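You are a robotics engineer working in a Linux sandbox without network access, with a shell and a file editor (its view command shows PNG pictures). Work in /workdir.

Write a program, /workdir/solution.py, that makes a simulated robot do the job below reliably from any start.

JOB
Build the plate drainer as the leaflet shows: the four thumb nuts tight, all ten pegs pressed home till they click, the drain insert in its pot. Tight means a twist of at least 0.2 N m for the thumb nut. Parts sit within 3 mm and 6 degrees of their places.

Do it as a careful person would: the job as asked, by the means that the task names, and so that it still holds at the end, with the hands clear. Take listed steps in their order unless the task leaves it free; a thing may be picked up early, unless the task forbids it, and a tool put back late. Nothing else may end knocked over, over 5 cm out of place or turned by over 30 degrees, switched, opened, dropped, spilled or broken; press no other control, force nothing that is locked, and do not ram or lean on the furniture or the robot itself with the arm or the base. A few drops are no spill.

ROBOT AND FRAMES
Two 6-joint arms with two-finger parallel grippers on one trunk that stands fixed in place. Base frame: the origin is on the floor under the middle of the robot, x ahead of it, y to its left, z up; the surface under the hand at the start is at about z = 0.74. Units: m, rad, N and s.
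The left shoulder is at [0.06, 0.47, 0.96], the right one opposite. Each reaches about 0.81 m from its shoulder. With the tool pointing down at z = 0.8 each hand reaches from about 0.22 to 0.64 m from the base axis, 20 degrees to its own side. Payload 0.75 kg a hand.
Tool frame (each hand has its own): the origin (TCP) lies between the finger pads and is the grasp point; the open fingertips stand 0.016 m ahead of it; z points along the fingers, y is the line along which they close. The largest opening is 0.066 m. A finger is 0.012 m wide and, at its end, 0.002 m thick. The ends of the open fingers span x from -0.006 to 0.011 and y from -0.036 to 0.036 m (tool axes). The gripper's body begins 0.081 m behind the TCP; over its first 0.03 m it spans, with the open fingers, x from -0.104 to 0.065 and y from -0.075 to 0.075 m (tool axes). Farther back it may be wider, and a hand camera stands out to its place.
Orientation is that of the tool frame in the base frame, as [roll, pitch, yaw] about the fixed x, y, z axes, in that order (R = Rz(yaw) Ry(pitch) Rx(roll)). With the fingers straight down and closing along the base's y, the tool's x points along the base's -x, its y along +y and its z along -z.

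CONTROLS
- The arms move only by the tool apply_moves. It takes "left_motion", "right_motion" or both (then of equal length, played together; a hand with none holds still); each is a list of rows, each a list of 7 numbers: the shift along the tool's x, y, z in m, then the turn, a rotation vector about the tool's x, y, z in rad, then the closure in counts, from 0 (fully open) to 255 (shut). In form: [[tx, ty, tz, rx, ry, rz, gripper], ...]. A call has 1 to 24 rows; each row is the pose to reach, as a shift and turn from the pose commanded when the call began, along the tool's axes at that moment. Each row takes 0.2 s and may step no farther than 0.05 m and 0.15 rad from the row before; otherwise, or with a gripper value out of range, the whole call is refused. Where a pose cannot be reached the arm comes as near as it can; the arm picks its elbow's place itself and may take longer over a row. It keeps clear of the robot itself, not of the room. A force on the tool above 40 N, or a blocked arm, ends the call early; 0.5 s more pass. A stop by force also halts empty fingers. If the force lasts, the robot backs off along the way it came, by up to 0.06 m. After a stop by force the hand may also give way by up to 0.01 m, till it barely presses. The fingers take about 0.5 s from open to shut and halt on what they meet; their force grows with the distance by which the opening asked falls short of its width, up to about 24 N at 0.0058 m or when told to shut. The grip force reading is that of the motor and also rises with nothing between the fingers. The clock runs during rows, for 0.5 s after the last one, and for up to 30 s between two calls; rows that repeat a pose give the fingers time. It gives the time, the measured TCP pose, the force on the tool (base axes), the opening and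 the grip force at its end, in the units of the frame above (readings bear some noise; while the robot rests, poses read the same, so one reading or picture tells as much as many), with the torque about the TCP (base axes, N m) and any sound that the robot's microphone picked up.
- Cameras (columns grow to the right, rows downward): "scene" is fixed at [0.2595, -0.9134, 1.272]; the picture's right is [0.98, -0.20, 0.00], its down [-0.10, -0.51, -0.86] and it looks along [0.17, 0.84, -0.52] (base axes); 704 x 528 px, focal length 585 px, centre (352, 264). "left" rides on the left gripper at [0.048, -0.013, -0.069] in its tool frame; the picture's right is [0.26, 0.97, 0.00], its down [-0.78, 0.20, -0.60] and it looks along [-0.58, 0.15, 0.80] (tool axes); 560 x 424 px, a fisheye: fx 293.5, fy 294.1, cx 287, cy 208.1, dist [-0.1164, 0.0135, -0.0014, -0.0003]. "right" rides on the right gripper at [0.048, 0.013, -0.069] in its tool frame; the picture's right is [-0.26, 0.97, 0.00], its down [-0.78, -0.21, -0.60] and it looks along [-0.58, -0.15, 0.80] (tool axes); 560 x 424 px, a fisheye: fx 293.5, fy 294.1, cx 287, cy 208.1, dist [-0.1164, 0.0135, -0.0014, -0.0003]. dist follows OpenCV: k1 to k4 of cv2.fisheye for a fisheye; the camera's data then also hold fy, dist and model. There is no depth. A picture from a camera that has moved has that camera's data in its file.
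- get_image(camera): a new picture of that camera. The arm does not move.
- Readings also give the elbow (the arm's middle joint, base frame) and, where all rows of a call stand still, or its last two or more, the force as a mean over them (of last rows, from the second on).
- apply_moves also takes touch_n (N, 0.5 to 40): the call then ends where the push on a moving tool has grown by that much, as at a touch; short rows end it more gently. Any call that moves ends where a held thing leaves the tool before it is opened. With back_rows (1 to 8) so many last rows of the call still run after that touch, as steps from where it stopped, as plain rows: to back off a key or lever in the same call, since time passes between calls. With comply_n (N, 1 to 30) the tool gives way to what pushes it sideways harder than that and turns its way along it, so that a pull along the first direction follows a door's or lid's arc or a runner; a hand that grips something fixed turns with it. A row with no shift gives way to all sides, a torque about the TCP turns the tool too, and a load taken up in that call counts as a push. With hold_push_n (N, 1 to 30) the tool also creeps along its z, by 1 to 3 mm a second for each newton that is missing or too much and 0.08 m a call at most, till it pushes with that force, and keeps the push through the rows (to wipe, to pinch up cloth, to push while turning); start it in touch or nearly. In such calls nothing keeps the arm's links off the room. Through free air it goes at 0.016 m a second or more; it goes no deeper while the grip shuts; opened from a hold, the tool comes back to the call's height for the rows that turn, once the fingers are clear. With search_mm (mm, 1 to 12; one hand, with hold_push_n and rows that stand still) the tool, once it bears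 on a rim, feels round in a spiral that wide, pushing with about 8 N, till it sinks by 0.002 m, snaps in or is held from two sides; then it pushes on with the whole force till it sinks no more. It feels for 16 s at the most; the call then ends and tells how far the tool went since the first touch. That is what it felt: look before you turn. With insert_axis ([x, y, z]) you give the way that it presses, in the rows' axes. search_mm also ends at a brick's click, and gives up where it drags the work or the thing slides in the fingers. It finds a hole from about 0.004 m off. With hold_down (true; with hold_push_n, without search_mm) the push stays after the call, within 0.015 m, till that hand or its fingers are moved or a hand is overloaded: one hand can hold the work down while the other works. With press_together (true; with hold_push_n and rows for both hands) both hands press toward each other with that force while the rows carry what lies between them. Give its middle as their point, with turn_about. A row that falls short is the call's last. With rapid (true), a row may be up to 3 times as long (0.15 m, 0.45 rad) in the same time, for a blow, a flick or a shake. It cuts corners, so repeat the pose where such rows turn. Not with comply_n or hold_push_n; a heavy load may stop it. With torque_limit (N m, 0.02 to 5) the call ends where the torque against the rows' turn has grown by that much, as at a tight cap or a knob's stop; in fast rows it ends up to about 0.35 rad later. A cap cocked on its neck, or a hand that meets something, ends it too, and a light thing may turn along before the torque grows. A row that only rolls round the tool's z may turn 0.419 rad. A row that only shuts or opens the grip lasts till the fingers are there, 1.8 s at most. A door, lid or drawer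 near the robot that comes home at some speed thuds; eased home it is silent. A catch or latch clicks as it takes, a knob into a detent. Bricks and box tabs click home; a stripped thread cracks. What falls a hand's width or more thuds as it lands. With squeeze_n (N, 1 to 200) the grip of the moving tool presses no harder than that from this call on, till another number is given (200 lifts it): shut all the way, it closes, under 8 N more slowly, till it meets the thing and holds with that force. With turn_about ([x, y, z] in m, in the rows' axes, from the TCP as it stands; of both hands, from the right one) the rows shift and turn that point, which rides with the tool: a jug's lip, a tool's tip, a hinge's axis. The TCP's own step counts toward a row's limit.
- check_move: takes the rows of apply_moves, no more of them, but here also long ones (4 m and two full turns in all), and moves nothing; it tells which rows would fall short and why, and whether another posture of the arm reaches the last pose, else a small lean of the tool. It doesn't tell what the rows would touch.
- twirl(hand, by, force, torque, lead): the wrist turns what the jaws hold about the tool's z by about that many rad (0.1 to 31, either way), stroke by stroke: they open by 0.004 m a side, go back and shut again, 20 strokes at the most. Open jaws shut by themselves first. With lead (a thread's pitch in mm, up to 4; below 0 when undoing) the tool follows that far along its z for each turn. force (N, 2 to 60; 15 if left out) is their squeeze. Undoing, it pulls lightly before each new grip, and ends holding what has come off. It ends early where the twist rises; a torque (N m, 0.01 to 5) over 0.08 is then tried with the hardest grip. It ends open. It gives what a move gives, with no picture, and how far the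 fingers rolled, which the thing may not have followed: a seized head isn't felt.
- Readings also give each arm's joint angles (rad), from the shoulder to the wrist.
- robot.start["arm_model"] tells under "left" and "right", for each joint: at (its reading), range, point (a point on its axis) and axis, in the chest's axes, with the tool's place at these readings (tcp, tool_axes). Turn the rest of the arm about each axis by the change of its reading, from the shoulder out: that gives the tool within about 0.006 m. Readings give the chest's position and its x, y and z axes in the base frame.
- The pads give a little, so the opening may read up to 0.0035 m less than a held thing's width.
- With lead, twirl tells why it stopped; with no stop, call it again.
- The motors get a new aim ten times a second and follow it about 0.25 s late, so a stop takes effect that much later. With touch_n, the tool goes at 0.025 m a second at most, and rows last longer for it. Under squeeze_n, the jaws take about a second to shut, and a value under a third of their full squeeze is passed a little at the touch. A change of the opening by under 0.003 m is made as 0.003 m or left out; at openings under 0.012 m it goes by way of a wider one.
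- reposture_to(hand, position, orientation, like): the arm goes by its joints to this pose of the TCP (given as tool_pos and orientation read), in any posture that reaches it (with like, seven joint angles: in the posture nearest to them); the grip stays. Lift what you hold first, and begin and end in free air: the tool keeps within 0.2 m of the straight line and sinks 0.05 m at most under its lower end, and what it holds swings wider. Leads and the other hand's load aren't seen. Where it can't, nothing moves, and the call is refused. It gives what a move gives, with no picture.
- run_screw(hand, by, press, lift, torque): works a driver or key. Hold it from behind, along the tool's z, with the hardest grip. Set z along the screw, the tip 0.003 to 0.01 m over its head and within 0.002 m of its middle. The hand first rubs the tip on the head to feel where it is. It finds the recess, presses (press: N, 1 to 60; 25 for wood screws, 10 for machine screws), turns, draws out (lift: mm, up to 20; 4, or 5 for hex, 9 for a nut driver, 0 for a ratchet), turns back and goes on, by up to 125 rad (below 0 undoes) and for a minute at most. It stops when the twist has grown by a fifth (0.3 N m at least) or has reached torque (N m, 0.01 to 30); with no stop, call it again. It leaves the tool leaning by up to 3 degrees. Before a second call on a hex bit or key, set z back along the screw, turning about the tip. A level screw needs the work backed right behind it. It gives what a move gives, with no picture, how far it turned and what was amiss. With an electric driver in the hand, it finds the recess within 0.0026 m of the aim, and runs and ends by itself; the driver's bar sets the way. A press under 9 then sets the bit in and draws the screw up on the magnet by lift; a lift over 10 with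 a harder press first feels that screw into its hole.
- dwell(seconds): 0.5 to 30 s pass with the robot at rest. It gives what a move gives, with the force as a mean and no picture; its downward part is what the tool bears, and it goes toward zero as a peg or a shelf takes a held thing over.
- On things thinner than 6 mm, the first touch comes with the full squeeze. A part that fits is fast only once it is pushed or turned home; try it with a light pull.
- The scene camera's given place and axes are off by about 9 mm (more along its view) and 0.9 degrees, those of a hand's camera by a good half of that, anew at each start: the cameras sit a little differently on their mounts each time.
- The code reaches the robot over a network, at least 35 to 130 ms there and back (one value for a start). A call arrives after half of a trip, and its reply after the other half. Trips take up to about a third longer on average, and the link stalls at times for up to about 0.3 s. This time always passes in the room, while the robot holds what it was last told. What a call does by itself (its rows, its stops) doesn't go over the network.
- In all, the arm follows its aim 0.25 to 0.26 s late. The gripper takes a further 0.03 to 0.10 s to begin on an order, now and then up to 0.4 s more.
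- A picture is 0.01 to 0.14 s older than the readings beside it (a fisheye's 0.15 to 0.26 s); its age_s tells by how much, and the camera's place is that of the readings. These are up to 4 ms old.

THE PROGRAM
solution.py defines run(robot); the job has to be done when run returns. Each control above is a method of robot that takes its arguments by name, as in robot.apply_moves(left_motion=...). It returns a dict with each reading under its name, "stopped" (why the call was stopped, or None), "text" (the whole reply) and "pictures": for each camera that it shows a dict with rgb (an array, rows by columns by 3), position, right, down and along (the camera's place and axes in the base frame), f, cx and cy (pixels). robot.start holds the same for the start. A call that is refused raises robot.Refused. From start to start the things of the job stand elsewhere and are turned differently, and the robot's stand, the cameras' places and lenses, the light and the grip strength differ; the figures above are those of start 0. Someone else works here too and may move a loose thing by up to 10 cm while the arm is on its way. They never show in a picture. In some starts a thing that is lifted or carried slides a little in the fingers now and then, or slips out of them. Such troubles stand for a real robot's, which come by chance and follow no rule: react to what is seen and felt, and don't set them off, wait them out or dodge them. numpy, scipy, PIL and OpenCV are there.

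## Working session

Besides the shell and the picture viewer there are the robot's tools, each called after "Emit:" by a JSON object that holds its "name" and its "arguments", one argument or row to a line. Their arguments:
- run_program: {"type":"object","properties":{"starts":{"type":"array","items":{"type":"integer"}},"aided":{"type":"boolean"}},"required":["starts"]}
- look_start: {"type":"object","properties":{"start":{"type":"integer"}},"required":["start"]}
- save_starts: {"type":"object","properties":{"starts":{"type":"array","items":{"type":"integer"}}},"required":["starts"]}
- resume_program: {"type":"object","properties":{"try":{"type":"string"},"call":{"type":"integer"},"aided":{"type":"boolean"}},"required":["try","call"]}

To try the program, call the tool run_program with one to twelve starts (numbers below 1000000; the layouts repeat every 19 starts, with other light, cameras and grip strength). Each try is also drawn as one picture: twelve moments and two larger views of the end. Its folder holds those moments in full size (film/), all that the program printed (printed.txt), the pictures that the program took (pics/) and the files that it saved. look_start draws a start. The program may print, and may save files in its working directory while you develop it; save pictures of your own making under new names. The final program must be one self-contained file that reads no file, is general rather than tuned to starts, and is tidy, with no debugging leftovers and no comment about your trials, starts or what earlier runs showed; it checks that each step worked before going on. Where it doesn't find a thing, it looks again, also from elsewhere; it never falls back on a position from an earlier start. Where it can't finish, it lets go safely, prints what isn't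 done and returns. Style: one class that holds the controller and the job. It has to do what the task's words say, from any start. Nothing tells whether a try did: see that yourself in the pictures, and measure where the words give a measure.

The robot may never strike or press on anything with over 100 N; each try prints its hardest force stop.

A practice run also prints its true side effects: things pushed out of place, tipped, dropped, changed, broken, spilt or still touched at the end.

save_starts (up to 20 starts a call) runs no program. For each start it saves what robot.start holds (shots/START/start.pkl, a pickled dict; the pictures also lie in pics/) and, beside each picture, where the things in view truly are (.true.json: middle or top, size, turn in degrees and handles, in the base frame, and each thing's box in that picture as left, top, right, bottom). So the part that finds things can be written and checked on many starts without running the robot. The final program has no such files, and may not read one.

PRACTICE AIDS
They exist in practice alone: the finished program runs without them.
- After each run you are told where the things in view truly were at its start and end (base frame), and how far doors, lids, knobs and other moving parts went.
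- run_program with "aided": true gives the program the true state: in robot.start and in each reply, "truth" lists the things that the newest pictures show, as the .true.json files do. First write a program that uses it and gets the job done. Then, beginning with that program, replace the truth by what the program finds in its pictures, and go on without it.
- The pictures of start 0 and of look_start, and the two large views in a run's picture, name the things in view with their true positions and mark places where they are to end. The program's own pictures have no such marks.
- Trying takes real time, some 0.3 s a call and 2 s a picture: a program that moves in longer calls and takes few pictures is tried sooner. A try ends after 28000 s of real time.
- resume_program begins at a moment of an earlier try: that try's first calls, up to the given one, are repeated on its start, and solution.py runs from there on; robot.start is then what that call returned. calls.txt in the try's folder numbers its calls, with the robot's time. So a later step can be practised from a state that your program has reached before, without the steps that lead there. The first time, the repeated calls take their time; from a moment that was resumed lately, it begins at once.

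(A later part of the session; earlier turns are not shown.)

```bash
cd /workdir && cat src/g_fit.py
```

```text
    # ------------------------------------------------------------ starting parts on their seats

    def aim(self, seat, view):
        """A seat's pose as a view has it, from the thing that receives the new part."""
        base = self.sight_base(view)
        goal = (self.base.pose if base is None else base) @ seat.pose
        hosts = self.of_kind({"peg": "rail", "insert": "pot", "nut": base is None and "rail"}.get(seat.kind))
        host = min((thing for thing in hosts if thing.seat), default=None,
                   key=lambda thing: size(thing.seat.pose[:3, 3] - seat.pose[:3, 3]))
        cover_up(view, [thing for thing in self.things if thing is not host and thing.kind in HOLDS])
        if host:
            guess = goal @ inverse(seat.pose) @ host.seat.pose
            best = max((fit(SHAPES[host.kind], raised(guess, height), [view], [0.002] * 3 + [0.008] * 3, (8, 4, 4),
                            carry(goal, [0, 0, -0.03])) for height in (0, 0.002, -0.002)), key=lambda some: some.score)
            if best.score > 0.45 and best.count > 40:
                base = best.pose @ inverse(host.seat.pose)
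                goal = base @ seat.pose
                if host.kind == "rail":
                    self.shift_base(base)
        return None if base is None else goal

    def tool_for(self, arm, goal, near):
        """The tool pose, nearest to a given one, that puts the held part at a goal."""
        kind, part = arm.held.kind, near @ arm.in_hand
        if kind == "nut":
            axes = rot(np.cross(near[:3, 2], -UP)) @ near[:3, :3]
            return frame(goal[:3, 3] - axes @ arm.in_hand[:3, 3], axes)
        if kind in ROUND:
            axes = Rotation.align_vectors([goal[:3, 2]], [part[:3, 2]])[0].as_matrix() @ part[:3, :3]
            return frame(goal[:3, 3], axes) @ inverse(arm.in_hand)
        return goal @ spin(z=np.pi * (goal[:3, 0] @ part[:3, 0] < 0)) @ inverse(arm.in_hand)

    def aside(self, seat):
        """The shift toward the base's middle from which a bar does not hide its studs."""
        across = seat.pose[:3, 1] * np.sign(seat.pose[:3, 1] @ seat.pose[:3, 3])
        return frame(-0.035 * (seat.kind not in ROUND) * self.base.pose[:3, :3] @ across)

    def line_up(self, arm, seat, tool, touched):
        """Brings the held part over its seat. Gives the tool pose that would seat it, as seen from there.

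        A picture leaves some doubt along the line of sight; where the part has touched, that is settled.
        """
        height, blind = seat.depth + (0.007 if seat.kind == "peg" else 0.011), 0
        for _ in range(5):
            hover = self.aside(seat) @ raised(tool, height + 0.012 * blind)
            miss = gap(arm.pose, hover)
            if size(miss[:2]) > 0.005 or abs(miss[2]) > 0.004 or size(miss[3:]) > 0.035:
                self.move(arm, [raised(arm.pose, max(miss[2], 0)), hover], step=0.008)
            view = self.look(arm)
            seen = self.sight_held(arm, view, seat.kind == "peg") or (blind > 1 and seat.kind != "peg")
            goal = self.aim(seat, view) if seen else None
            if goal is None:
                blind += 1
                if blind > 2:
                    break
                continue
            if touched is not None:
                line = carry(goal @ sole(seat.kind), UP * seat.depth) - view.camera[:3, 3]
                error = (touched @ arm.in_hand)[2, 3] - goal[2, 3] - seat.depth
                goal = frame(line / line[2] * np.clip(error, -0.003, 0.003)) @ goal
            tool, earlier = self.tool_for(arm, goal, tool), tool
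            miss = gap(earlier, tool)
            if backward(inverse(arm.root) @ tool)[1][0] > 0.597:
                break
            if size(miss[:2]) < 0.005 and size(miss[3:]) < 0.05:
                if blind or seat.kind not in ROUND:
                    self.move(arm, [raised(tool, seat.depth + 0.008)])
                return tool
        return None

    def trim(self, arm, tool, point, with_roll):
        """Sets waist and wrist so that a bow takes a point of the hand to where a tool pose has it."""
        joints, axes = [0, 1, 4] + [5] * with_roll, [0, 1, 2] + [5] * with_roll
        for _ in range(5):
            slopes = (leverage(arm.joints, point) * np.c_[[1, 1, 1, 0, 0, 0.1]])[np.ix_(axes, joints)]
            miss = (gap(arm.pose @ point, tool @ point) * [1, 1, 1, 0, 0, 0.1])[axes]
            turn = np.zeros(6)
            turn[joints] = np.linalg.solve(slopes.T @ slopes + 1e-4 * np.eye(len(joints)), slopes.T @ miss)
            turn[joints] *= np.abs(turn[joints]) * size(slopes.T) > 0.0006
            turn[1] = 0
            if not turn.any() or not self.jog(arm, turn):
                break
            self.learn(arm, 0.25)

    def enter(self, arm, seat, tool, out, across):
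        """Tries the held part on its seat, a little off its aim. Tells whether it found its way in."""
        line = tool[:3, 3] - arm.root[:3, 3] if seat.kind in ROUND else -tool[:3, 0]
        outward = unit(line * [1, 1, 0])
        mouth = frame(out * outward + across * np.cross(UP, outward)) @ raised(tool, seat.depth)
        self.trim(arm, mouth, arm.in_hand @ sole(seat.kind), seat.kind not in ROUND)
        self.bow(arm, 0.005 - self.inside(arm, seat, tool), 2)
        for count in range(5 * (seat.kind == "peg")):
            before = self.inside(arm, seat, tool)
            self.bow(arm, 0.008 + 0.0012 * count, 4 + count)
            if not min(before + 0.0005, 0.003) < self.inside(arm, seat, tool) < 0.0077:
                break
        return self.inside(arm, seat, tool) > {"nut": 0.0006, "peg": 0.006}.get(seat.kind, 0.0025)

    @staticmethod
    def inside(arm, seat, tool):
        """How far the held part is below the mouth of its seat."""
        return (tool @ arm.in_hand)[2, 3] + seat.depth - arm.held.pose[2, 3]

    def wiggle(self, arm):
        """Circles the held part in a small spiral, by the wrist alone."""
        angles = np.arange(1, 13) * 2 * np.pi / 5.6
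        radii = np.linspace(0.001, 0.003, 12) / size(arm.in_hand[:3, 3] + UP * HAND)
        centre = arm.command
        self.send([(arm, [centre @ shift(z=-HAND) @ spin(r * np.cos(a), r * np.sin(a)) @ shift(z=HAND)
                          for r, a in zip(radii, angles)] + [centre])])

    def sink(self, arm, tool):
        """Slides a part that has found its way in down to a tool pose. Tells whether it got there."""
        for _ in range(3 + int((arm.pose[2, 3] - tool[2, 3]) / 0.012)):
            height = max(tool[2, 3] - 0.002, arm.pose[2, 3] - 0.014)
            self.move(arm, [frame((*arm.pose[:2, 3], height), tool[:3, :3])], step=0.005)
            if arm.pose[2, 3] > height + 0.0045:
                self.wiggle(arm)
            if arm.pose[2, 3] < tool[2, 3] + 0.0025:
                return True
        return False

    def lodge(self, arm, seat, tool):
        """Gets a part that has found its way in so far that it can be let go. Tells whether it was."""
        thing, goal = arm.held, self.base.pose @ seat.pose
        if seat.kind == "nut":
            start = arm.joints[5]
            self.roll(arm, ROLL_LIMIT - start, lead=THREAD, torque_limit=0.14)
            if self.inside(arm, seat, tool) > 0.0048:
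                self.roll(arm, start - arm.joints[5], lead=THREAD)
                return False
            arm.held, thing.pose = None, raised(goal, 0.005)
            return True
        if seat.kind == "peg":
            depth = (tool @ arm.in_hand)[2, 3] + seat.depth
            sunk = self.clicked() or (self.sight_held(arm, self.look(arm)) and thing.pose[2, 3] < depth - 0.005)
        else:
            sunk = self.sink(arm, tool)
        if sunk:
            thing.pose = raised(goal, thing.pose[2, 3] - goal[2, 3])
            self.let_go(arm, arm.hold.width + 0.012)
        return sunk

    def start(self, arm, seat):
        """Brings the held part to its seat and starts it there. Tells whether it did."""
        goal = self.base.pose @ seat.pose
        tools = goal @ TURNINGS[seat.kind] @ inverse(arm.in_hand)
        cost, index = cheapest(arm, shift(z=0.003) @ tools, arm.hold.width + 0.002, self.land(arm.held))
        if cost == np.inf or (seat.kind == "peg" and hand_tilt(arm.in_hand) < -0.75):
            return False
        tool, touched, self.heard = self.tool_for(arm, goal, tools[index]), None, ""
        self.travel(arm, self.aside(seat) @ raised(tool, seat.depth + 0.024))
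        for offset in PECKS if seat.kind in ROUND else BAR_PECKS:
            tool = self.line_up(arm, seat, tool, touched)
            if tool is None:
                break
            if self.enter(arm, seat, tool, *offset) and self.lodge(arm, seat, tool):
                return True
            depth = self.inside(arm, seat, tool)
            touched = arm.pose if depth < 0.0025 and seat.kind in ROUND else None
            if depth > 0.004:
                self.move(arm, [raised(arm.pose, depth + 0.008)], step=0.006)
            else:
                self.bow(arm, -depth - 0.008)
        arm.setbacks.append(tools[index])
        return False

    def fit_in(self, arm, seat, ends):
        """Starts the held part on its seat, or else puts it down and makes sure of the base."""
        tilts = [grip.tilt for grip in ends[arm.name] if grip.seats and seat.kind == "peg"]
        for tilt in tilts[:1] * 3:
            if self.start(arm, seat):
                return
            self.swivel(arm, tilt)
        if not self.start(arm, seat):
            self.set_aside(arm, ends)
            self.find_base()
            self.bring_base(leeway=1)

    def fetch(self, seat, stuck):
        """Takes the handiest loose part of its kind to a seat, or else to a place where it is handier.

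        Parts that have fallen over or onto the base come first, if the hand can get at them.
        """
        kind, land = seat.kind, self.land()
        loose = [thing for thing in self.of_kind(kind) if not thing.seat]
        if not loose:
            return self.search(kind, self.base.pose[:3, 3])
        fallen = [thing for thing in loose if (outside_base(self.base.pose, thing.pose[:3, 3]) < 0
                                               or (kind == "peg" and lean(thing.pose) > 0.5)) and self.takes(thing)]
        loose = sorted(stuck or fallen or loose, key=lambda thing: size(thing.pose[:2, 3] - self.base.pose[:2, 3]))
        ends = endings(self.arms, kind, self.base.pose @ seat.pose, land)
        options = [(way, thing) for thing in loose
                   for way in ways(self.arms, kind, thing.pose, land, lambda arm: ends[arm.name])[:1]]
        if not options:
            loose.sort(key=lambda thing: lean(thing.pose))
            return any(self.restage(thing, ends) for thing in loose) or self.make_room(loose[0])
        way, thing = min(options, key=lambda option: option[0].cost)
        return self.pick(thing, way) and self.fit_in(way.arm, seat, ends)

    # ------------------------------------------------------------ making parts fast

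    def standing(self, arm, thing, seat):
        """Looks how high over its seat a part stands, from farther off too if need be."""
        tilt = {"nut": 0.005, "peg": 0.1}.get(seat.kind, 0.02)
        mouth = sole(seat.kind) @ shift(z=seat.depth)
        stands = [shift(z=height) for height in np.arange(0, seat.depth, 0.004)]
        if seat.kind == "peg":
            stands = [mouth @ spin(x, y) @ inverse(mouth) @ shift(z=0.005)
                      for x, y in product((0, 0.06, -0.06, 0.12, -0.12), repeat=2)]
        for _ in range(2):
            view = self.look(arm)
            goal = self.aim(seat, view)
            if goal is not None:
                cover_up(view, [other for other in self.things if other is not thing and other.kind in HOLDS])
                best = best_fit(SHAPES[seat.kind], goal @ stands, [view], [0.001, 0.001, 0.002, tilt, tilt, 0.01],
                                (14, 8, 4), (goal @ mouth)[:3, 3])
                if best.score > 0.38 and off_seat(seat.kind, best.pose, goal) < 0.0045:
                    thing.pose = best.pose
                    return best.pose[2, 3] - goal[2, 3]
            self.move(arm, [raised(arm.pose, 0.03)])
        raise InterruptedError(thing)

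    def hand_over(self, thing, opening):
        """The arm that is over a part, or is brought there."""
        place = thing.pose[:3, 3]
        arm = min(self.arms, key=lambda arm: size(arm.pose[:2, 3] - place[:2]))
        if size(arm.pose[:2, 3] - place[:2]) > 0.04:
            arm = min(self.arms, key=lambda arm: size(arm.root[:2, 3] - place[:2]))
            arm.opening = opening
            top = carry(thing.pose, SKINS[thing.kind])[:, 2].max()
            self.travel(arm, frame((*place[:2], top + 0.04), pointing(heading(place - arm.root[:3, 3]))))
        return arm

    def roll(self, arm, angle, step=0.41, lead=0.0, **options):
        """Turns the hand about its axis, along a thread of the given lead, and lets it come to rest."""
        count = int(abs(angle) / step) + 1
        shares = np.r_[1:count + 1, count, count] / count
        return self.play([(arm, np.outer(shares * angle, [0, 0, lead / (2 * np.pi), 0, 0, 1]))], **options)

    def stroke(self, arm, step):
        """Turns the nut in the fingers as far as the wrist goes. Tells whether it became tight."""
        for _ in range(10):
            room = ROLL_LIMIT - arm.joints[5]
            if room < 0.1 or arm.width < 0.021:
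                break
            free = self.roll(arm, min(room, 20 * step), step, THREAD, torque_limit=0.14)
            if (not free or arm.twist > 0.16) and self.tighten(arm):
                return True
        if arm.width < 0.021:
            self.let_go(arm, 0.046)
        return False

    def tighten(self, arm):
        """Turns on in small steps while the nut resists, bearing down so that the base stays put."""
        twists = []
        while len(twists) < 14 and arm.joints[5] < ROLL_LIMIT + 0.05 and arm.width > 0.021:
            self.move(arm, [arm.pose @ spin(z=0.085)], push=5)
            twists.append(arm.twist)
            if len(twists) > 1 and max(twists[-2:]) < 0.12:
                break
            if sum(twist > 0.3 for twist in twists) > 1 or sum(twist > 0.26 for twist in twists) > 5:
                return True
        return False

    def screw(self, nut, seat):
        """Runs a nut down its stud, with a fresh look and grip for each stroke, till it is tight.

        The strokes make the base creep, so it is drawn back by the nut in between.
        """
        arm = self.hand_over(nut, 0.046)
        for _ in range(18):
            self.grip(arm, 0.046)
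            self.fall_in_step(arm)
            self.move(arm, [raised(arm.pose, 0.005)])
            self.roll(arm, -ROLL_LIMIT - arm.joints[5])
            left = self.standing(arm, nut, seat)
            axes = rot(np.cross(arm.pose[:3, 2], -UP)) @ arm.pose[:3, :3]
            tool = frame(nut.pose[:3, 3] + UP * max(0.0085, 0.012 - left), axes) @ shift(-0.002, -0.0012)
            if not (self.settle(arm, tool, 0.0018) and self.grip(arm, 0) and arm.width < 0.0275):
                continue
            if self.stroke(arm, 0.41 if left > 0.002 else 0.15):
                self.let_go(arm, 0.04)
                return self.standing(arm, nut, seat) < 0.003
            creep = (self.place @ seat.pose)[:2, 3] - nut.pose[:2, 3]
            if left < 0.004 and size(creep) > 0.007 and arm.width > 0.021:
                before = arm.pose[:2, 3]
                self.move(arm, [shift(*unit(creep) * 0.008) @ arm.pose], step=0.004)
                self.shift_base(shift(*arm.pose[:2, 3] - before) @ self.base.pose)
        self.let_go(arm, 0.04)
        return False

    def pressing(self, peg):
        """The arm and the tool pose with which shut fingertips touch the top of a peg's cap."""
        dome, land, options = carry(peg.pose, [0, 0, 0.0365]), self.land(peg), []
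        for arm in self.arms:
            outward = heading(dome - arm.root[:3, 3])
            turns_and_tilts = np.array(list(product((0, 0.5, -0.5, 1.5, -1.5), (0, 0.1, 0.2, 0.3))))
            tools = np.array([frame(dome, pointing(outward + turn, tilt, outward)) @ shift(-0.004, 0, -0.0218)
                              for turn, tilt in turns_and_tilts])
            cost, index = cheapest(arm, tools, 0.004, land, np.abs(turns_and_tilts) @ (0.2, 8))
            options.append((cost + 2 * (size(arm.pose[:2, 3] - dome[:2]) > 0.06), arm, tools[index]))
        return min(options, key=lambda option: option[0])[1:]

    def press(self, peg, seat):
        """Pushes a peg down by its cap, ever harder, till it clicks or bears the whole force at its full depth.

        A peg that leans may jam, so the harder pushes also draw its cap over the hole.
        """
        for _ in range(3):
            arm, tool = self.pressing(peg)
            arm.opening = 0.036
            self.travel(arm, raised(tool, 0.022))
            left = self.standing(arm, peg, seat)
            if self.clicked():
                break
            tool, straight = (frame(carry(pose, [0, 0, 0.0365]), tool[:3, :3]) @ shift(-0.004, 0, -0.0218)
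                              for pose in (peg.pose, self.base.pose @ seat.pose))
            home = tool[2, 3] - left
            self.grip(arm, 0)
            self.settle(arm, raised(tool, 0.008), (0.0012, 0.0012, 0.02))
            depths = []
            for push in (3, 9, 14, 19, 24, 28, 32):
                height = min(arm.pose[2, 3] - 0.002, home + 0.003)
                place = (tool if push < 12 else straight)[:2, 3]
                self.move(arm, [frame((*place, height), tool[:3, :3])], step=0.004, push=push, wait=2)
                depths.append(home - arm.pose[2, 3])
                if self.clicked() or depths[-1] > 0.006:
                    break
            self.move(arm, [raised(arm.pose, 0.02)])
            if self.clicked() or -0.001 < min(depths) <= max(depths) < 0.004:
                return True
            arm.setbacks.append(tool)
        return self.clicked()

    def clicked(self):
        return "snap" in self.heard or "click" in self.heard

    def check(self, thing, seat):
        """Sees that a part which only has to lie in its place does so."""
        leeway = {"pot": 0.005, "insert": 0.012}.get(seat.kind, 0.003)
        return self.standing(self.hand_over(thing, 0.05), thing, seat) < leeway

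    def install(self, seat):
        """Fills one seat."""
        make_fast = {"nut": self.screw, "peg": self.press}.get(seat.kind, self.check)
        failures = 0
        for _ in range(14):
            goal = self.base.pose @ seat.pose
            started = [thing for thing in self.of_kind(seat.kind)
                       if off_seat(seat.kind, thing.pose, goal) < 0.006 and lean(thing.pose) < 0.2]
            if not started or (failures == 2 and seat.kind != "nut"):
                self.persist(self.fetch, seat, started)
                failures = 0
                continue
            fast = self.persist(make_fast, started[0], seat)
            if fast:
                started[0].pose, started[0].seat = self.base.pose @ seat.pose, seat
                return
            failures += fast is not None
        raise LookupError(f"the {seat.name} could not be fitted")

    def prepare(self):
        """Surveys the table, from other angles too if need be, and takes stock of it."""
        views = []
        for swerve in (0, -20):
            views += self.survey(swerve)
            self.calibrate(views)
            if self.base:
                self.read(self.robot.dwell(seconds=0.5))
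                self.take_stock(views)
                return self.complete_stock(views)
        raise LookupError("the drainer's base was not found")

    def retire(self, arm):
        """Puts down what a hand still holds, and takes it clear of the work."""
        troubles = (InterruptedError, self.robot.Refused)
        with suppress(*troubles):
            if arm.held:
                self.set_aside(arm, {other.name: [] for other in self.arms})
        with suppress(*troubles):
            self.park(arm)

    def run(self):
        try:
            self.prepare()
            while self.open_seats:
                self.bring_base()
                self.install(self.open_seats[0])
                self.open_seats.pop(0)
        except (LookupError, self.robot.Refused) as trouble:
            print(f"Stopped: {trouble}. Not done:", ", ".join(seat.name for seat in self.open_seats))
        for arm in sorted(self.arms, key=lambda arm: not arm.held):
            self.retire(arm)


def run(robot):
    DrainerJob(robot).run()
```

```bash
cd /workdir && cat dev/sm; ls runs/054_start62; for s in 62 68 58 90; do echo == $s; dev/sm 054_start$s | tr '|' '\n'; done
```

```text
#!/bin/bash
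# sm RUN : one line per seat
python3 - "$@" <<'PY'
import sys,re,glob
for run in sys.argv[1:]:
  for d in sorted(glob.glob('/workdir/runs/'+run+'*')):
    print('==',d.split('/')[-1]); cur='';t=0;t0=0; items=[]
    for l in open(d+'/log.txt'):
        s=l.strip()
        m=re.match(r'#(\d+) ([\d.]+)',s)
        if m: t=float(m[2]); n=m[1]
        if s.startswith('CHECKPOINT'): ck=s.split()[1]
        if s.startswith('> install') or (s.startswith('> bring_base') and not cur):
            if cur: items.append(cur+' %ds'%(t-t0))
            nm=re.sub(r'peg (\d) of the (\w)\w+ row',r'p\2\1',s[2:].replace('install ','')); cur='[%s] %s:'%(ck,nm); t0=t
        for k,c in (('> restage',' RESTAGE'),('> set_aside',' ASIDE'),('> search',' SEARCH'),('> swivel',' SWIVEL'),('> make_room',' ROOM'),('> find_base',' FINDBASE'),('> drag',' d'),('< enter True','+'),('< enter False','-'),('< lodge False','L'),('> wiggle','w'),('> tighten','t'),('< press False',' PF'),('< screw False',' SF'),('< check False',' CF'),('< line_up None',' LU'),('REFUSED',' REFUSED'),('Traceback',' TRACE')):
            if s.startswith(k): cur+=c
        if s.startswith('> pick'): cur+=' '+s.split()[4][0].upper()+s.split()[5][1:]+('r' if s.split()[6]!='r0.0' else '')
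        if '= ASTRAY' in s: cur+=' !'+s.split()[1]
        if s.startswith('- standing') and 'nut' in s: cur+='.'
        if 'HEARD' in s: cur+='<'+s.split('HEARD ')[1][:14]+'>'
        if ' STOP ' in s and 'torque' not in s and 'twist' not in s: cur+='{'+n+' '+s.split(' STOP ')[1][16:60]+'}'
        if ' SHORT ' in s: cur+='{'+n+' short}'
    items.append(cur+' %ds'%(t-t0)); print(' | '.join(items))
PY
calls.txt
ck
film
film.png
log.txt
looks.pkl
pics
printed.txt
solution.py
== 62
== 054_start62
[42] bring_base: RESTAGE R-0.52 d 69s 
 [71] right bearer: R0.00+ 34s 
 [92] left bearer: RESTAGE L0.26r !sight_loose SEARCH L0.00+ 70s 
 [133] far rail: L-0.26+ 32s 
 [153] near rail: L0.00+ 27s 
 [171] far right nut: R0.00+.......t. 141s 
 [249] near right nut: R0.00+.......t. 146s 
 [327] far left nut: RESTAGE R-0.52 L0.00+.......t. 160s 
 [423] near left nut: RESTAGE R0.00 L0.00+.......t. 162s 
 [516] pf1: R-0.52+<snap> 58s 
 [550] pf2: R-0.52+<snap> 61s 
 [585] pf3: R-0.26+<snap> 40s 
 [610] pf4: R-0.26+<snap> 40s 
 [637] pf5: R-0.26+<snap> 40s 
 [666] pn1: R-0.52+<snap> 54s 
 [697] pn2: R-0.26+<snap> 52s 
 [728] pn3: R-0.26+<snap> 41s 
 [754] pn4: R0.00+<snap> 36s 
 [779] pn5: R0.00+<snap> 32s 
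 [801] pot: R-0.52---+ 46s 
 [837] insert: R0.00+ 35s
== 68
== 054_start68
[42] bring_base: RESTAGE R-0.75 RESTAGE R-0.52 RESTAGE R0.00 d 106s 
 [98] right bearer: R0.00+ 35s 
 [119] left bearer: L0.26+w 41s 
 [143] far rail: L-0.26+ 26s 
 [162] near rail: L0.00+ 25s 
 [180] far right nut: R0.00+.......t. 131s 
 [255] near right nut: R0.00+.......t. 128s 
 [333] far left nut: RESTAGE R0.52 L0.00+.......t. 148s 
 [427] near left nut: RESTAGE R-1.90 !sight_loose FINDBASE SEARCH RESTAGE ROOM FINDBASE SEARCH RESTAGE ROOM FINDBASE SEARCH RESTAGE ROOM FINDBASE SEARCH RESTAGE ROOM FINDBASE SEARCH RESTAGE L1.90 L0.00+.......t. 384s 
 [605] pf1: R-0.68 LU SWIVEL-+<snap> 84s 
 [661] pf2: R-0.52--- LU SWIVEL-- LU SWIVEL LU SWIVEL+<snap> 179s 
 [788] pf3: R-0.52+<snap> 50s 
 [817] pf4: R-0.52+<snap> 47s 
 [848] pf5: R-0.26+<snap> 33s 
 [872] pn1: R-0.52+<snap> 44s 
 [900] pn2: R-0.52+<snap> 50s 
 [929] pn3: R-0.26+<snap> 47s 
 [959] pn4: R-0.26--+<snap> 72s 
 [1014] pn5: R0.00 LU SWIVEL LU SWIVEL+<snap> 82s 
 [1070] pot: R-0.26--+ 43s 
 [1103] insert: R0.00+ 35s
== 58
== 054_start58
[42] bring_base: RESTAGE R-0.52 RESTAGE R-0.26 d 81s 
 [85] right bearer: R0.00+ 30s 
 [105] left bearer: L0.00{113  (left hand): the held thing left the tool; } FINDBASE SEARCH L0.00+ 90s 
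 [150] far rail: L-0.26-----+ 71s 
 [207] near rail: L0.00-----+wwwL+ 97s 
 [284] far right nut: R0.00+.......tt. 132s 
 [362] near right nut: R0.00+.......t. 135s 
 [439] far left nut: RESTAGE R0.52 L0.00-+.......t. 152s 
 [540] near left nut: RESTAGE R-1.10 L0.00+.......t. 153s 
 [632] pf1: R-0.52+<snap> 54s 
 [667] pf2: R-0.52+<snap> 54s 
 [700] pf3: R-0.52+<snap> 46s 
 [731] pf4: R-0.26+<snap> 32s 
 [756] pf5: R-0.26+<snap> 37s 
 [785] pn1: R-0.52+<snap> 48s 
 [815] pn2: R-0.26+<snap> 50s 
 [847] pn3: R-0.26+<snap> 40s 
 [876] pn4: R0.00+<snap> 37s 
 [904] pn5: R0.00+<snap> 37s 
 [933] pot: R0.00-+ 27s 
 [954] insert: R0.00+wwwwL+ 67s
== 90
== 054_start90
[42] bring_base: RESTAGE L0.00 RESTAGE R0.00 d 82s 
 [84] right bearer: L0.52--+ 57s 
 [124] left bearer: L-0.26+ 31s 
 [146] far rail: L-0.26+ 25s 
 [163] near rail: L0.00+ 24s 
 [180] far right nut: R0.00+.......t. 126s 
 [255] near right nut: R0.00+.......t. 136s 
 [332] far left nut: RESTAGE RESTAGE R0.26 L0.00+.......t. 141s 
 [418] near left nut: RESTAGE ROOM RESTAGE R-0.52 RESTAGE R-0.85 L0.00+.......t. 172s 
 [521] pf1: R-0.68+<snap> 51s 
 [552] pf2: R-0.68+<snap> 53s 
 [584] pf3: R-0.52+<snap> 45s 
 [612] pf4: R-0.52+<snap> 47s 
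 [641] pf5: R-0.52--+<snap> 57s 
 [683] pn1: R-0.68- LU SWIVEL----+<snap> 110s 
 [767] pn2: R-0.52+<snap> 49s 
 [797] pn3: R-0.52+<snap> 47s 
 [827] pn4: R-0.26+<snap> 50s 
 [857] pn5: R-0.26+<snap> 37s 
 [883] pot: R0.00+ 22s 
 [898] insert: R-0.52+ 34s
```

View /workdir/runs/054_start68/film.png

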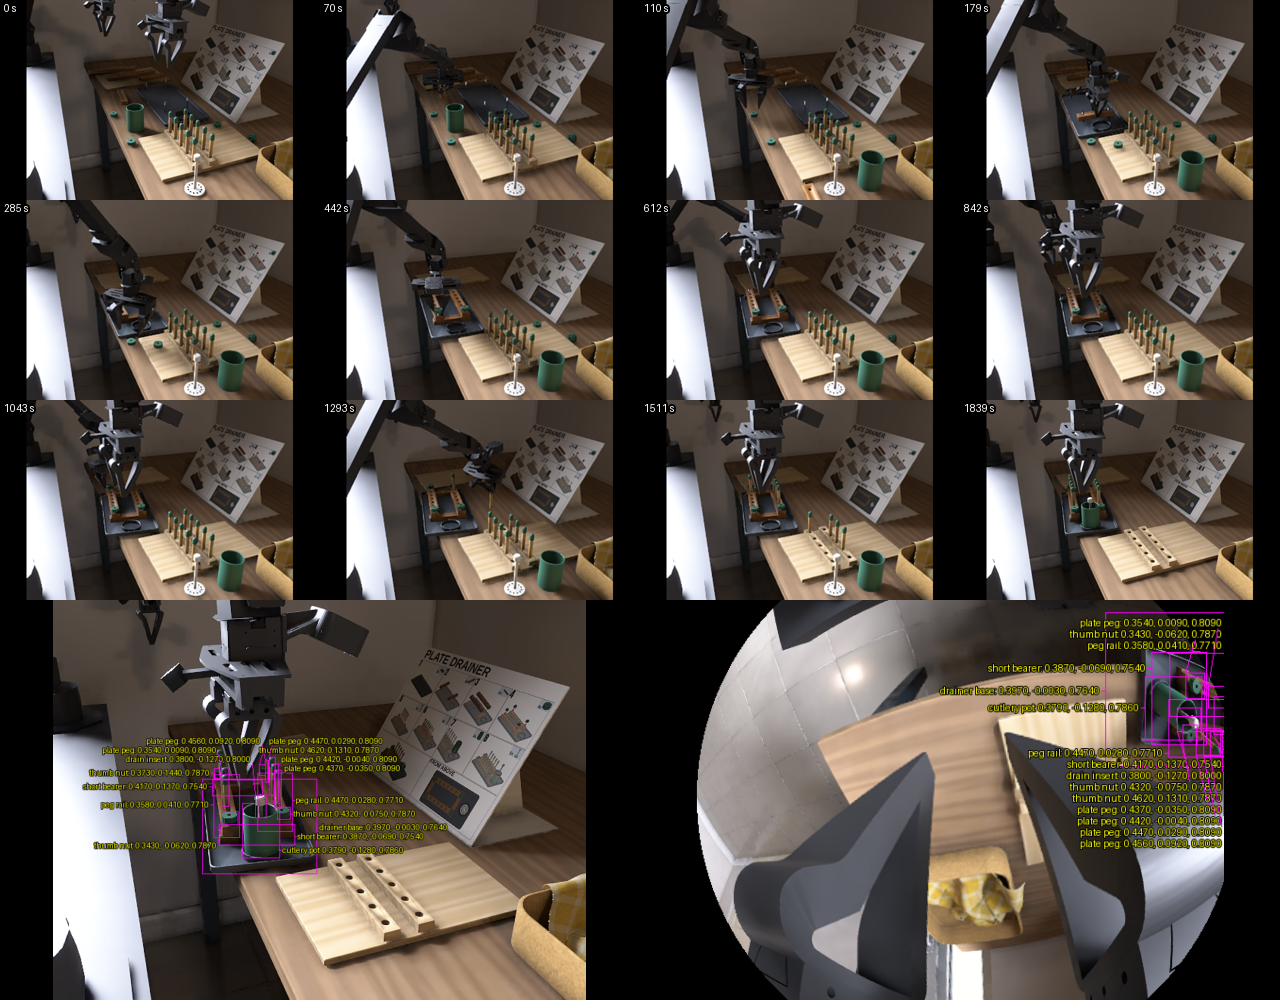

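```bash
cd /workdir && awk '/CHECKPOINT 427/,/CHECKPOINT 605/' runs/054_start68/log.txt | grep -v '^ *#' | cut -c1-200 | head -150
```

```text
CHECKPOINT 427 t 684 wall 1174
> install near left nut
  > restage nut@(702.9,-326.1,752.1) l82
    > pick nut@(702.9,-326.1,752.1) l82 right a-1.90 r0.0 o44 c3.2
      > travel right (703.8,-325.0,805.5)l26
           e(-0.1,0.7,0.3) 202222
           e(-0.0,0.4,-0.2) 222002
      < travel True
      look #431
      - sight_loose nut@(702.9,-326.1,752.1) l82 = None [3 fits s0.56 n91 d(0.7,0.8,1.6) r(277.0,151.7,-3095.7)]
         e(-0.7,0.0,-0.5) 020220
         e(0.4,0.6,-0.7) 120002
         e(-0.2,0.1,1.2) 102220
    < pick True
    > put_down right (356.0,96.0,792.1)l51 (356.0,96.0,787.0)l0
      > travel right (351.9,94.9,827.0)l58
           e(-0.6,-0.1,3.1) 202002
      < travel True
      look #438
      - sight_held right = True [9 fits s0.56 n104 d(-2.6,0.8,-0.5) r(0.2,129.8,-2.0)]
         e(0.6,-0.7,-0.2) 020012
      > let_go right 0.0416
           e(-0.9,0.8,2.1) 202200
      < let_go None
      look #442
      - sight_loose nut@(356.6,95.3,787.0) l0 = ASTRAY [6 fits s0.07 n93 d(0.9,-4.9,0.5) r(-0.1,0.1,0.2)]
    < put_down ASTRAY
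  < restage ASTRAY
  > find_base 
    > travel right (391.7,-15.4,900.0)l11
         e(-0.0,0.3,3.1) 000220
    < travel True
    look #445
    > travel right (391.7,-15.4,900.0)l11
         e(-0.3,-0.2,-0.7) 120120
    < travel True
    look #447
    > travel right (391.7,-15.4,900.0)l11
         e(-0.0,-0.3,-0.3) 111110
    < travel True
    look #449
  < find_base None
  > search nut [0.3566 0.0953 0.787 ]
    > travel left (356.6,95.3,900.0)l11
         e(-0.0,-0.2,1.6) 002102
         e(-1.4,0.6,-1.3) 022002
    < travel True
    look #454
    > travel left (356.6,95.3,900.0)l11
         e(0.0,-0.2,0.3) 110210
    < travel True
    look #456
    > travel left (356.6,95.3,900.0)l11
         e(-0.1,-0.1,-1.0) 121110
    < travel True
    look #458
  < search None
  > restage nut@(327.0,90.5,760.9) l37
  < restage False
  > make_room nut@(327.0,90.5,760.9) l37
  < make_room ASTRAY
  > find_base 
    > travel right (391.5,-14.5,900.0)l11
         e(-1.0,-0.2,-0.1) 202122
         e(-0.9,0.2,-0.6) 222102
    < travel True
    look #461
    > travel right (391.5,-14.5,900.0)l11
         e(0.1,-0.9,-1.0) 020120
    < travel True
    look #463
    > travel right (391.5,-14.5,900.0)l11
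         e(0.5,-0.2,2.5) 102100
    < travel True
    look #465
  < find_base None
  > search nut [0.327  0.0905 0.7609]
    > travel left (327.0,90.5,900.0)l11
         e(0.6,-1.7,1.2) 002002
         e(-0.2,-0.0,0.5) 022102
    < travel True
    look #470
    > travel left (327.0,90.5,900.0)l11
         e(-0.3,0.5,-0.5) 120120
    < travel True
    look #472
    > travel left (327.0,90.5,900.0)l11
         e(0.1,-1.1,1.7) 101100
    < travel True
    look #474
  < search None
  > restage nut@(327.0,90.5,759.6) l37
  < restage False
  > make_room nut@(327.0,90.5,759.6) l37
  < make_room ASTRAY
  > find_base 
    > travel right (391.4,-14.6,900.0)l11
         e(0.3,0.9,1.4) 202122
         e(-0.4,0.3,0.1) 222202
    < travel True
    look #477
    > travel right (391.4,-14.6,900.0)l11
         e(-0.7,-0.0,-0.6) 111110
    < travel True
    look #479
    > travel right (391.4,-14.6,900.0)l11
         e(0.4,0.9,2.0) 110110
    < travel True
    look #481
  < find_base None
  > search nut [0.327  0.0905 0.7596]
    > travel left (327.0,90.5,900.0)l11
         e(0.2,-1.0,1.3) 002002
         e(-1.1,-0.1,-0.9) 022102
    < travel True
    look #486
    > travel left (327.0,90.5,900.0)l11
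         e(0.0,0.4,0.4) 210120
    < travel True
    look #488
    > travel left (327.0,90.5,900.0)l11
         e(-0.2,-0.0,-1.2) 121110
    < travel True
    look #490
  < search None
  > restage nut@(326.7,90.8,759.5) l41
  < restage False
  > make_room nut@(326.7,90.8,759.5) l41
  < make_room ASTRAY
  > find_base 
    > travel right (391.6,-14.4,900.0)l11
         e(-1.0,-1.2,0.4) 202122
         e(-0.1,0.8,-0.5) 222202
    < travel True
    look #493
    > travel right (391.6,-14.4,900.0)l11
         e(0.3,-1.1,2.9) 102010
    < travel True
    look #495
    > travel right (391.6,-14.4,900.0)l11
         e(-0.7,-0.3,-2.5) 221100
    < travel True
    look #497
  < find_base None
  > search nut [0.3267 0.0908 0.7595]
    > travel left (326.7,90.8,900.0)l11
         e(1.0,-1.1,1.1) 002002
         e(0.0,-0.7,0.1) 022102
    < travel True
    look #502
```

```bash
cd /workdir && cat src/e_plan.py
```

```text
# ---------------------------------------------------------------- planning

GRID = 0.002
GRID_X, GRID_Y = np.meshgrid(np.arange(0, 1, GRID), np.arange(-0.8, 0.8, GRID), indexing="ij")
FINGERS = np.vstack([skin([part], 0.003 if part.look else 0.009) for part in finger_shape(1e-6)])
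BODY = skin([piece(block(0.066, 0.15, 0.026, (-0.007, 0, -0.09))),
             piece(block(0.071, 0.05, 0.041, (-0.0755, 0, -0.1145))),
             piece(block(0.039, 0.05, 0.021, (0.0455, 0, -0.0815))),
             piece(block(0.078, 0.07, 0.127, (-0.003, 0, -0.1665)))], 0.015)

# Where each kind may be held: width between the pads, roll and height of the grip on the part,
# how far out on the fingers it may lie, tilts of the hand (below zero the camera is low),
# shifts along a bar, and whether the part can be seated from there.
TILTS = (0, 0.26, -0.26, 0.52, -0.52, -0.75)
STEEP = tuple(side * tilt for tilt in (0.66, 0.85, 1.1, 1.35, 1.6, 1.9, 2.2) for side in (1, -1))
BAR_HOLDS = [(0.017, roll, 0.006, (0.010, 0.013), TILTS, (0, 0.02, -0.02), False) for roll in (np.pi / 2, -np.pi / 2)]
HOLDS = {
    "bearer": [(0.026, 0, 0.002, (0.010, 0.013), TILTS, (0, 0.02, -0.02), True)] + BAR_HOLDS,
    "rail": [(0.028, 0, 0.002, (0.009, 0.013), TILTS, (0, 0.025, -0.025), True),
             (0.028, np.pi, 0.002, (0.009, 0.013), TILTS[:5], (0, 0.025, -0.025), False),
             (0.028, np.pi, 0.002, (0.011, 0.013), (-0.75,), (-0.095,), False)] + BAR_HOLDS,
    "nut": [(0.0256, 0, 0.002, (0.0105, 0.013), (0,), (0,), True),
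            (0.0256, 0, 0.002, (0.0105, 0.013), TILTS[1:5] + STEEP, (0,), False),
            (0.0256, 0, 0.001, (0.013, 0.0155), (2.35, -2.35, 2.55, -2.55, np.pi), (0,), False)],
    "peg": [(0.0116, 0, 0.031, (0.003, 0.013), TILTS[:5] + (-0.68,), (0,), True),
            (0.0116, 0, 0.031, (0.013, 0.0145), (-0.87, -0.97, -1.08), (0,), False),
            *[(0.01, 0, height, (0.0125,), (-1.3, -1.57, -1.85), (0,), False) for height in (0.01, -0.02)]],
    "pot": [(0.056, 0, 0.028, (0.0,), TILTS[:5], (0,), True),
            (0.056, 0, 0.028, (0.0,), (-0.75,), (0,), False),
            (0.056, 0, 0.01, (0.0,), STEEP[2:], (0,), False)],
    "insert": [(0.015, 0, 0.042, (0.008, 0.013), TILTS[:5], (0,), True),
               (0.015, 0, 0.042, (0.008, 0.013), (-0.75, -0.95), (0,), False),
               *[(0.007, 0, height, (0.01,), STEEP[2:], (0,), False) for height in (-0.02, 0.005)]],
}

# Per kind: the lean from which it falls back upright, and the level patch that it needs.
FOOTING = {"bearer": (0.87, 0.14, 0.038), "rail": (0.87, 0.25, 0.04), "nut": (0.9, 0.022, 0.022),
           "peg": (0.0, 0.11, 0.025), "pot": (0.3, 0.07, 0.07), "insert": (0.3, 0.062, 0.062)}


def cells(points):
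    return (np.clip((points[..., 0] / GRID + 0.5).astype(int), 0, GRID_X.shape[0] - 1),
            np.clip(((points[..., 1] + 0.8) / GRID + 0.5).astype(int), 0, GRID_X.shape[1] - 1))


def disc(radius):
    return cv2.getStructuringElement(cv2.MORPH_ELLIPSE, (2 * round(radius / GRID) + 1,) * 2)


def relief(ground, things):
    """The height of everything on the table, as it is and with margins round it."""
    heights = ground.copy()
    for thing in things:
        points = carry(thing.pose, SKINS[thing.kind])
        np.maximum.at(heights, cells(points), points[:, 2])
    heights = cv2.morphologyEx(heights, cv2.MORPH_CLOSE, np.ones((3, 3)))
    return Record(heights=heights, tight=cv2.dilate(heights, disc(0.002)),
                  easy=cv2.dilate(heights, disc(0.006)), wide=cv2.dilate(heights, disc(0.016)))


def lenient(land, give):
    """A relief with next to no margins, whose low ledges count as so much lower."""
    ledges = np.where(land.heights < TABLE + 0.02, np.maximum(land.heights - give, TABLE), land.tight)
    return Record(tight=ledges, easy=land.tight, wide=land.easy - 0.005)


def clearance(heights, poses, points):
    """For each pose, how high its lowest point stays over the relief."""
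    world = points @ poses[:, :3, :3].transpose(0, 2, 1) + poses[:, None, :3, 3]
    return (world[..., 2] - heights[cells(world)]).min(1)


def fingers(opening):
    return FINGERS + np.outer(np.sign(FINGERS[:, 1]), (0, opening / 2, 0))


def wrist_strain(stretch, uprightness):
    """The cost of a long reach and of a leaning hand."""
    cost = (np.maximum(stretch - 0.53, 0) / 0.035) ** 2 + 400 * np.maximum(stretch - 0.584, 0) + 3 * (1 - uprightness)
    return np.where((stretch < 0.595) & (stretch > 0.15) & (uprightness > 0.44), cost, np.inf)


def strain(arm, poses):
    """The cost of holding each tool pose: infinite out of reach, and high where something went wrong."""
    joints, stretch = backward(inverse(arm.root) @ poses)
    _, shoulder, elbow, forearm, wrist, roll = (joints - arm.offsets).T
    cost = (wrist_strain(stretch, -poses[:, 2, 2]) + (np.maximum(0.6 - wrist, 0) / 0.25) ** 2
            + 0.5 * forearm ** 2 + 0.03 * roll ** 2)
    for setback in arm.setbacks:
        cost += 4 * (np.abs((poses - setback) * (1, 1, 1, 10)).max((1, 2)) < 0.2)
    return np.where((shoulder < 1.15) & (elbow < 2.9) & (np.abs(forearm) < 2) & (wrist > 0.25)
                    & (wrist < 2.05) & (np.abs(roll) < 2.8), cost, np.inf)


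def cheapest(arm, poses, opening, land, extra=0.0):
    """The cost and the index of the best tool pose that is in reach and touches nothing."""
    cost = strain(arm, poses) + extra
    points = fingers(opening)
    best = (np.inf, 0)
    for index in np.argsort(cost):
        if not cost[index] < best[0]:
            break
        pose = poses[index:index + 1]
        if clearance(land.wide, pose, BODY)[0] > 0.008 and clearance(land.tight, pose, points)[0] > 0:
            best = min(best, (cost[index] + 1.5 * (clearance(land.easy, pose, points)[0] < 0.001), index))
    return best


def grips(kind):
    """The tool poses, in a part's frame, in which the hand may hold it."""
    for width, roll, height, depths, tilts, shifts, seats in HOLDS[kind]:
        for tilt, depth, along, spare in product(tilts, depths, shifts, (0.018, 0.01)):
            tool = (spin(x=roll) @ shift(along, 0, height) @ spin(y=tilt) @ frame(axes=DOWN)
                    @ shift(0 if kind == "nut" and seats else -0.004, 0, -depth))
            yield Record(tool=tool, width=width, opening=min(width + spare, 0.066), seats=seats,
                         tilt=tilt, family=(roll, tilt, height),
                         cost=(depth > depths[0]) * 0.7 + (spare < 0.018) * 0.7 + abs(along) * 25 + (tilt > 0) * 0.3
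                         + (kind == "peg") * 8 * max(-tilt - 0.52, 0))


def turnings(kind):
    """The turns about a part's own axis that leave it the same."""
    return np.array([spin(z=yaw) for yaw in np.arange(0, 6.28, np.pi / 12 if kind in ROUND else np.pi)])


GRIPS = {kind: list(grips(kind)) for kind in HOLDS}
TURNINGS = {kind: turnings(kind) for kind in HOLDS}


def ways(arms, kind, pose, land, choice, cramped=False):
    """For each arm and each family of the chosen grips, the cheapest way to hold a part at a pose.

    The hand may come at a low part leaning sideways, and in a cramped place with one finger
    right at its flank: the pads turn and centre it as they shut.
    """
    slants = (0, 0.14, -0.14, 0.28, -0.28) if kind in ("bearer", "rail", "nut") else (0,)
    slacks = np.array(list(product(slants, (0, 1, -1) if cramped else (0,))))
    leans = np.array([shift(z=0.01) @ spin(x=slant) @ shift(z=-0.01) for slant, _ in slacks])
    turned, best = TURNINGS[kind], {}
    for arm in arms:
        for grip in choice(arm):
            key = (arm.name, grip.family)
            if key in best and best[key].cost <= grip.cost + best[key].strain:
                continue
            leans[:, 1, 3] = 0.01 * np.sin(slacks[:, 0]) + slacks[:, 1] * (
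                (grip.opening - grip.width) / 2 + (0.001 if kind == "peg" else -0.001))
            tools = ((turned @ grip.tool)[:, None] @ leans).reshape(-1, 4, 4)
            cost, index = cheapest(arm, pose @ tools, grip.opening, land, np.tile(np.abs(slacks) @ (8, 1), len(turned)))
            if cost + grip.cost < (best[key].cost if key in best else np.inf):
                best[key] = Record(arm=arm, grip=grip, tool=tools[index], cost=cost + grip.cost,
                                   strain=strain(arm, pose @ tools[index:index + 1])[0],
                                   held=inverse(turned[index // len(slacks)] @ grip.tool))
    return sorted(best.values(), key=lambda way: way.cost)


def endings(arms, kind, goal, land):
    """Per arm, the grips with which a part can be seated at a goal, each with the cost of that added.

    A peg may also be taken steeply by its cap, and then be swivelled into one of those grips.
    """
    found = {arm.name: [] for arm in arms}
    for arm, grip in product(arms, GRIPS[kind]):
        if grip.seats:
            cost = cheapest(arm, goal @ TURNINGS[kind] @ grip.tool, grip.width + 0.008, land)[0]
        else:
            swivels = kind == "peg" and grip.tilt > -1.2
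            cost = min((other.cost + 3 for other in found[arm.name] if swivels), default=np.inf)
        if cost < np.inf:
            found[arm.name].append(Record(**{**vars(grip), "cost": grip.cost + 1.5 * cost}))
    return {name: sorted(some, key=lambda grip: grip.cost) for name, some in found.items()}


def route(arm, goal, land, points):
    """A way to a tool pose, straight in the joints and lifted as far as the relief asks."""
    start, end = backward(inverse(arm.root) @ np.array([arm.pose, goal]))[0]
    trial = forward(np.linspace(start, end, 12))
    rows = sum(max(size(step[:3]) / 0.04, size(step[3:]) / 0.13) for step in map(gap, trial, trial[1:]))
    count = int(rows) + 1
    poses = arm.root @ forward(np.linspace(start, end, 3 * count + 1))
    need = poses[:, 2, 3] + np.maximum(0.018 - clearance(land.wide, poses, points), 0)
    need = maximum_filter1d(need, 5)
    poses[:, 2, 3] = np.minimum(np.maximum.accumulate(need), np.maximum.accumulate(need[::-1])[::-1])
    for pose in poses:
        wrist = pose[:3, 3] - HAND * pose[:3, 2] - arm.root[:3, 3]
        room = np.sqrt(max(0.597 ** 2 - wrist[2] ** 2, 0.01))
        pose[:2, 3] -= wrist[:2] * max(1 - room / size(wrist[:2]), 0)
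    return [*poses[::3], goal]


def level_spots(land, allowed, length, width, yaw):
    """Well spread places where a patch of this size lies level: x, y, height, and how cramped each is."""
    heights = np.where(allowed, land.heights, 9.0).astype(np.float32)[::2, ::2]
    span = int(np.hypot(length, width) / (4 * GRID)) + 1
    patch = disc(length / 4) if length == width else (box_kernel(length, width, yaw, 2 * GRID, span) > 0.5)
    top, bottom = (extreme(heights, patch.astype(np.uint8)) for extreme in (cv2.dilate, cv2.erode))
    level = (top - bottom < 0.0025) & (top < TABLE + 0.045)
    margin = np.minimum(cv2.distanceTransform(level.astype(np.uint8), cv2.DIST_L2, 3) * 2 * GRID, 0.05)
    blocks = margin[:245, :399].reshape(35, 7, 57, 7).transpose(0, 2, 1, 3).reshape(35, 57, 49)
    rows, columns = np.nonzero(blocks.max(-1) > 0)
    inner = blocks.argmax(-1)[rows, columns]
    i, j = 7 * rows + inner // 7, 7 * columns + inner % 7
    return np.c_[GRID_X[2 * i, 2 * j], GRID_Y[2 * i, 2 * j], top[i, j], 3 * (1 - margin[i, j] / 0.05) ** 2]


def rough_strain(arm, spots, tools):
    """For each spot and each tool pose relative to it, the part of the strain that needs no joints."""
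    wrists = tools[:, :3, 3] - HAND * tools[:, :3, 2] - arm.root[:3, 3]
    return wrist_strain(size(spots[:, None, :3] + wrists), -tools[:, 2, 2])


def attitudes(thing):
    """How a part may be put down: its axes when let go and once it has settled, and a cost."""
    axes, axis = thing.pose[:3, :3], thing.pose[:3, 2]
    tilt = np.arccos(np.clip(axis[2], -1, 1))
    righting = unit(np.cross(axis, UP))
    upright = rot(righting * tilt) @ axes
    limit = FOOTING[thing.kind][0]
    found = [(rot(righting * (tilt - left)) @ axes, upright, 5 * left)
             for left in (0, limit / 2, limit) if limit > 0 and left < tilt + 0.01]
    if thing.kind in ("peg", "pot") and tilt > 0.9:
        level = rot(righting * (tilt - np.pi / 2)) @ axes
        return found + [(level, level, 0.0), (axes, level, 1.0)]
    if thing.kind == "nut" and tilt > 2.2:
        found += [(edgewise, edgewise, 0.0) for edgewise in (spin(x=np.pi / 2) @ TURNINGS["nut"][::2])[:, :3, :3]]
    return found + [(axes, axes, 0.0)] * bool(tilt > limit)


def staging(arms, thing, takes, ends, land, allowed):
    """Ways to put a part down elsewhere, the most promising first.

    They are ranked by how well the grips that are to follow could then take it.
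    """
    kind, plans = thing.kind, []
    for axes, settled, handicap in attitudes(thing):
        lying = lean(settled) > 0.1
        length, width = (0.13, 0.06) if lying and kind in ("pot", "insert") else FOOTING[kind][1:]
        axis = settled[:, 2] if lying and kind in ROUND else settled[:, 0]
        follow = {arm.name: [grip for grip in ends[arm.name] if grip.opening > grip.width + 0.012 or kind == "pot"]
                  for arm in arms}
        if lying and kind != "peg":
            follow = {arm.name: [grip for grip in GRIPS[kind] if grip.cost < 0.5 and abs(grip.tilt) < 1.15]
                      for arm in arms}
            handicap += 12
        spots = None
        for yaw in np.arange(0, 6.28, np.pi / 8):
            if spots is None or length > width:
                spots = level_spots(land, allowed, length, width, heading(axis) + yaw)
            released, rested = (resting(kind, (0, 0), rot(UP * yaw) @ some, 0) for some in (axes, settled))
            put = np.array([rough_strain(take.arm, spots, (released @ inverse(take.held))[None])[:, 0] + take.cost
                            for take in takes])
            then = np.full(len(spots), 30.0)
            for arm in arms:
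                families = {grip.family: grip for grip in follow[arm.name][::-1]}
                for grip in families.values():
                    tools = rested @ TURNINGS[kind][::2 if kind in ROUND else 1] @ grip.tool
                    tools = tools[np.abs(tools[:, 2, 1]) < 0.3]
                    if len(tools):
                        then = np.minimum(then, rough_strain(arm, spots, tools).min(1) + grip.cost)
            total = put + then + handicap + spots[:, 3] + 3 * size(spots[:, :2] - thing.pose[:2, 3])
            for index in np.argsort(total, None)[:150]:
                take, spot = np.unravel_index(index, total.shape)
                if total[take, spot] < np.inf:
                    there = shift(*spots[spot, :3])
                    plans.append(Record(rank=total[take, spot], take=takes[take], released=there @ released,
                                        rested=there @ rested, direct=handicap < 12,
                                        cost=total[take, spot] - put[take, spot] - then[spot] + takes[take].cost))
    return sorted(plans, key=lambda plan: plan.rank)
```

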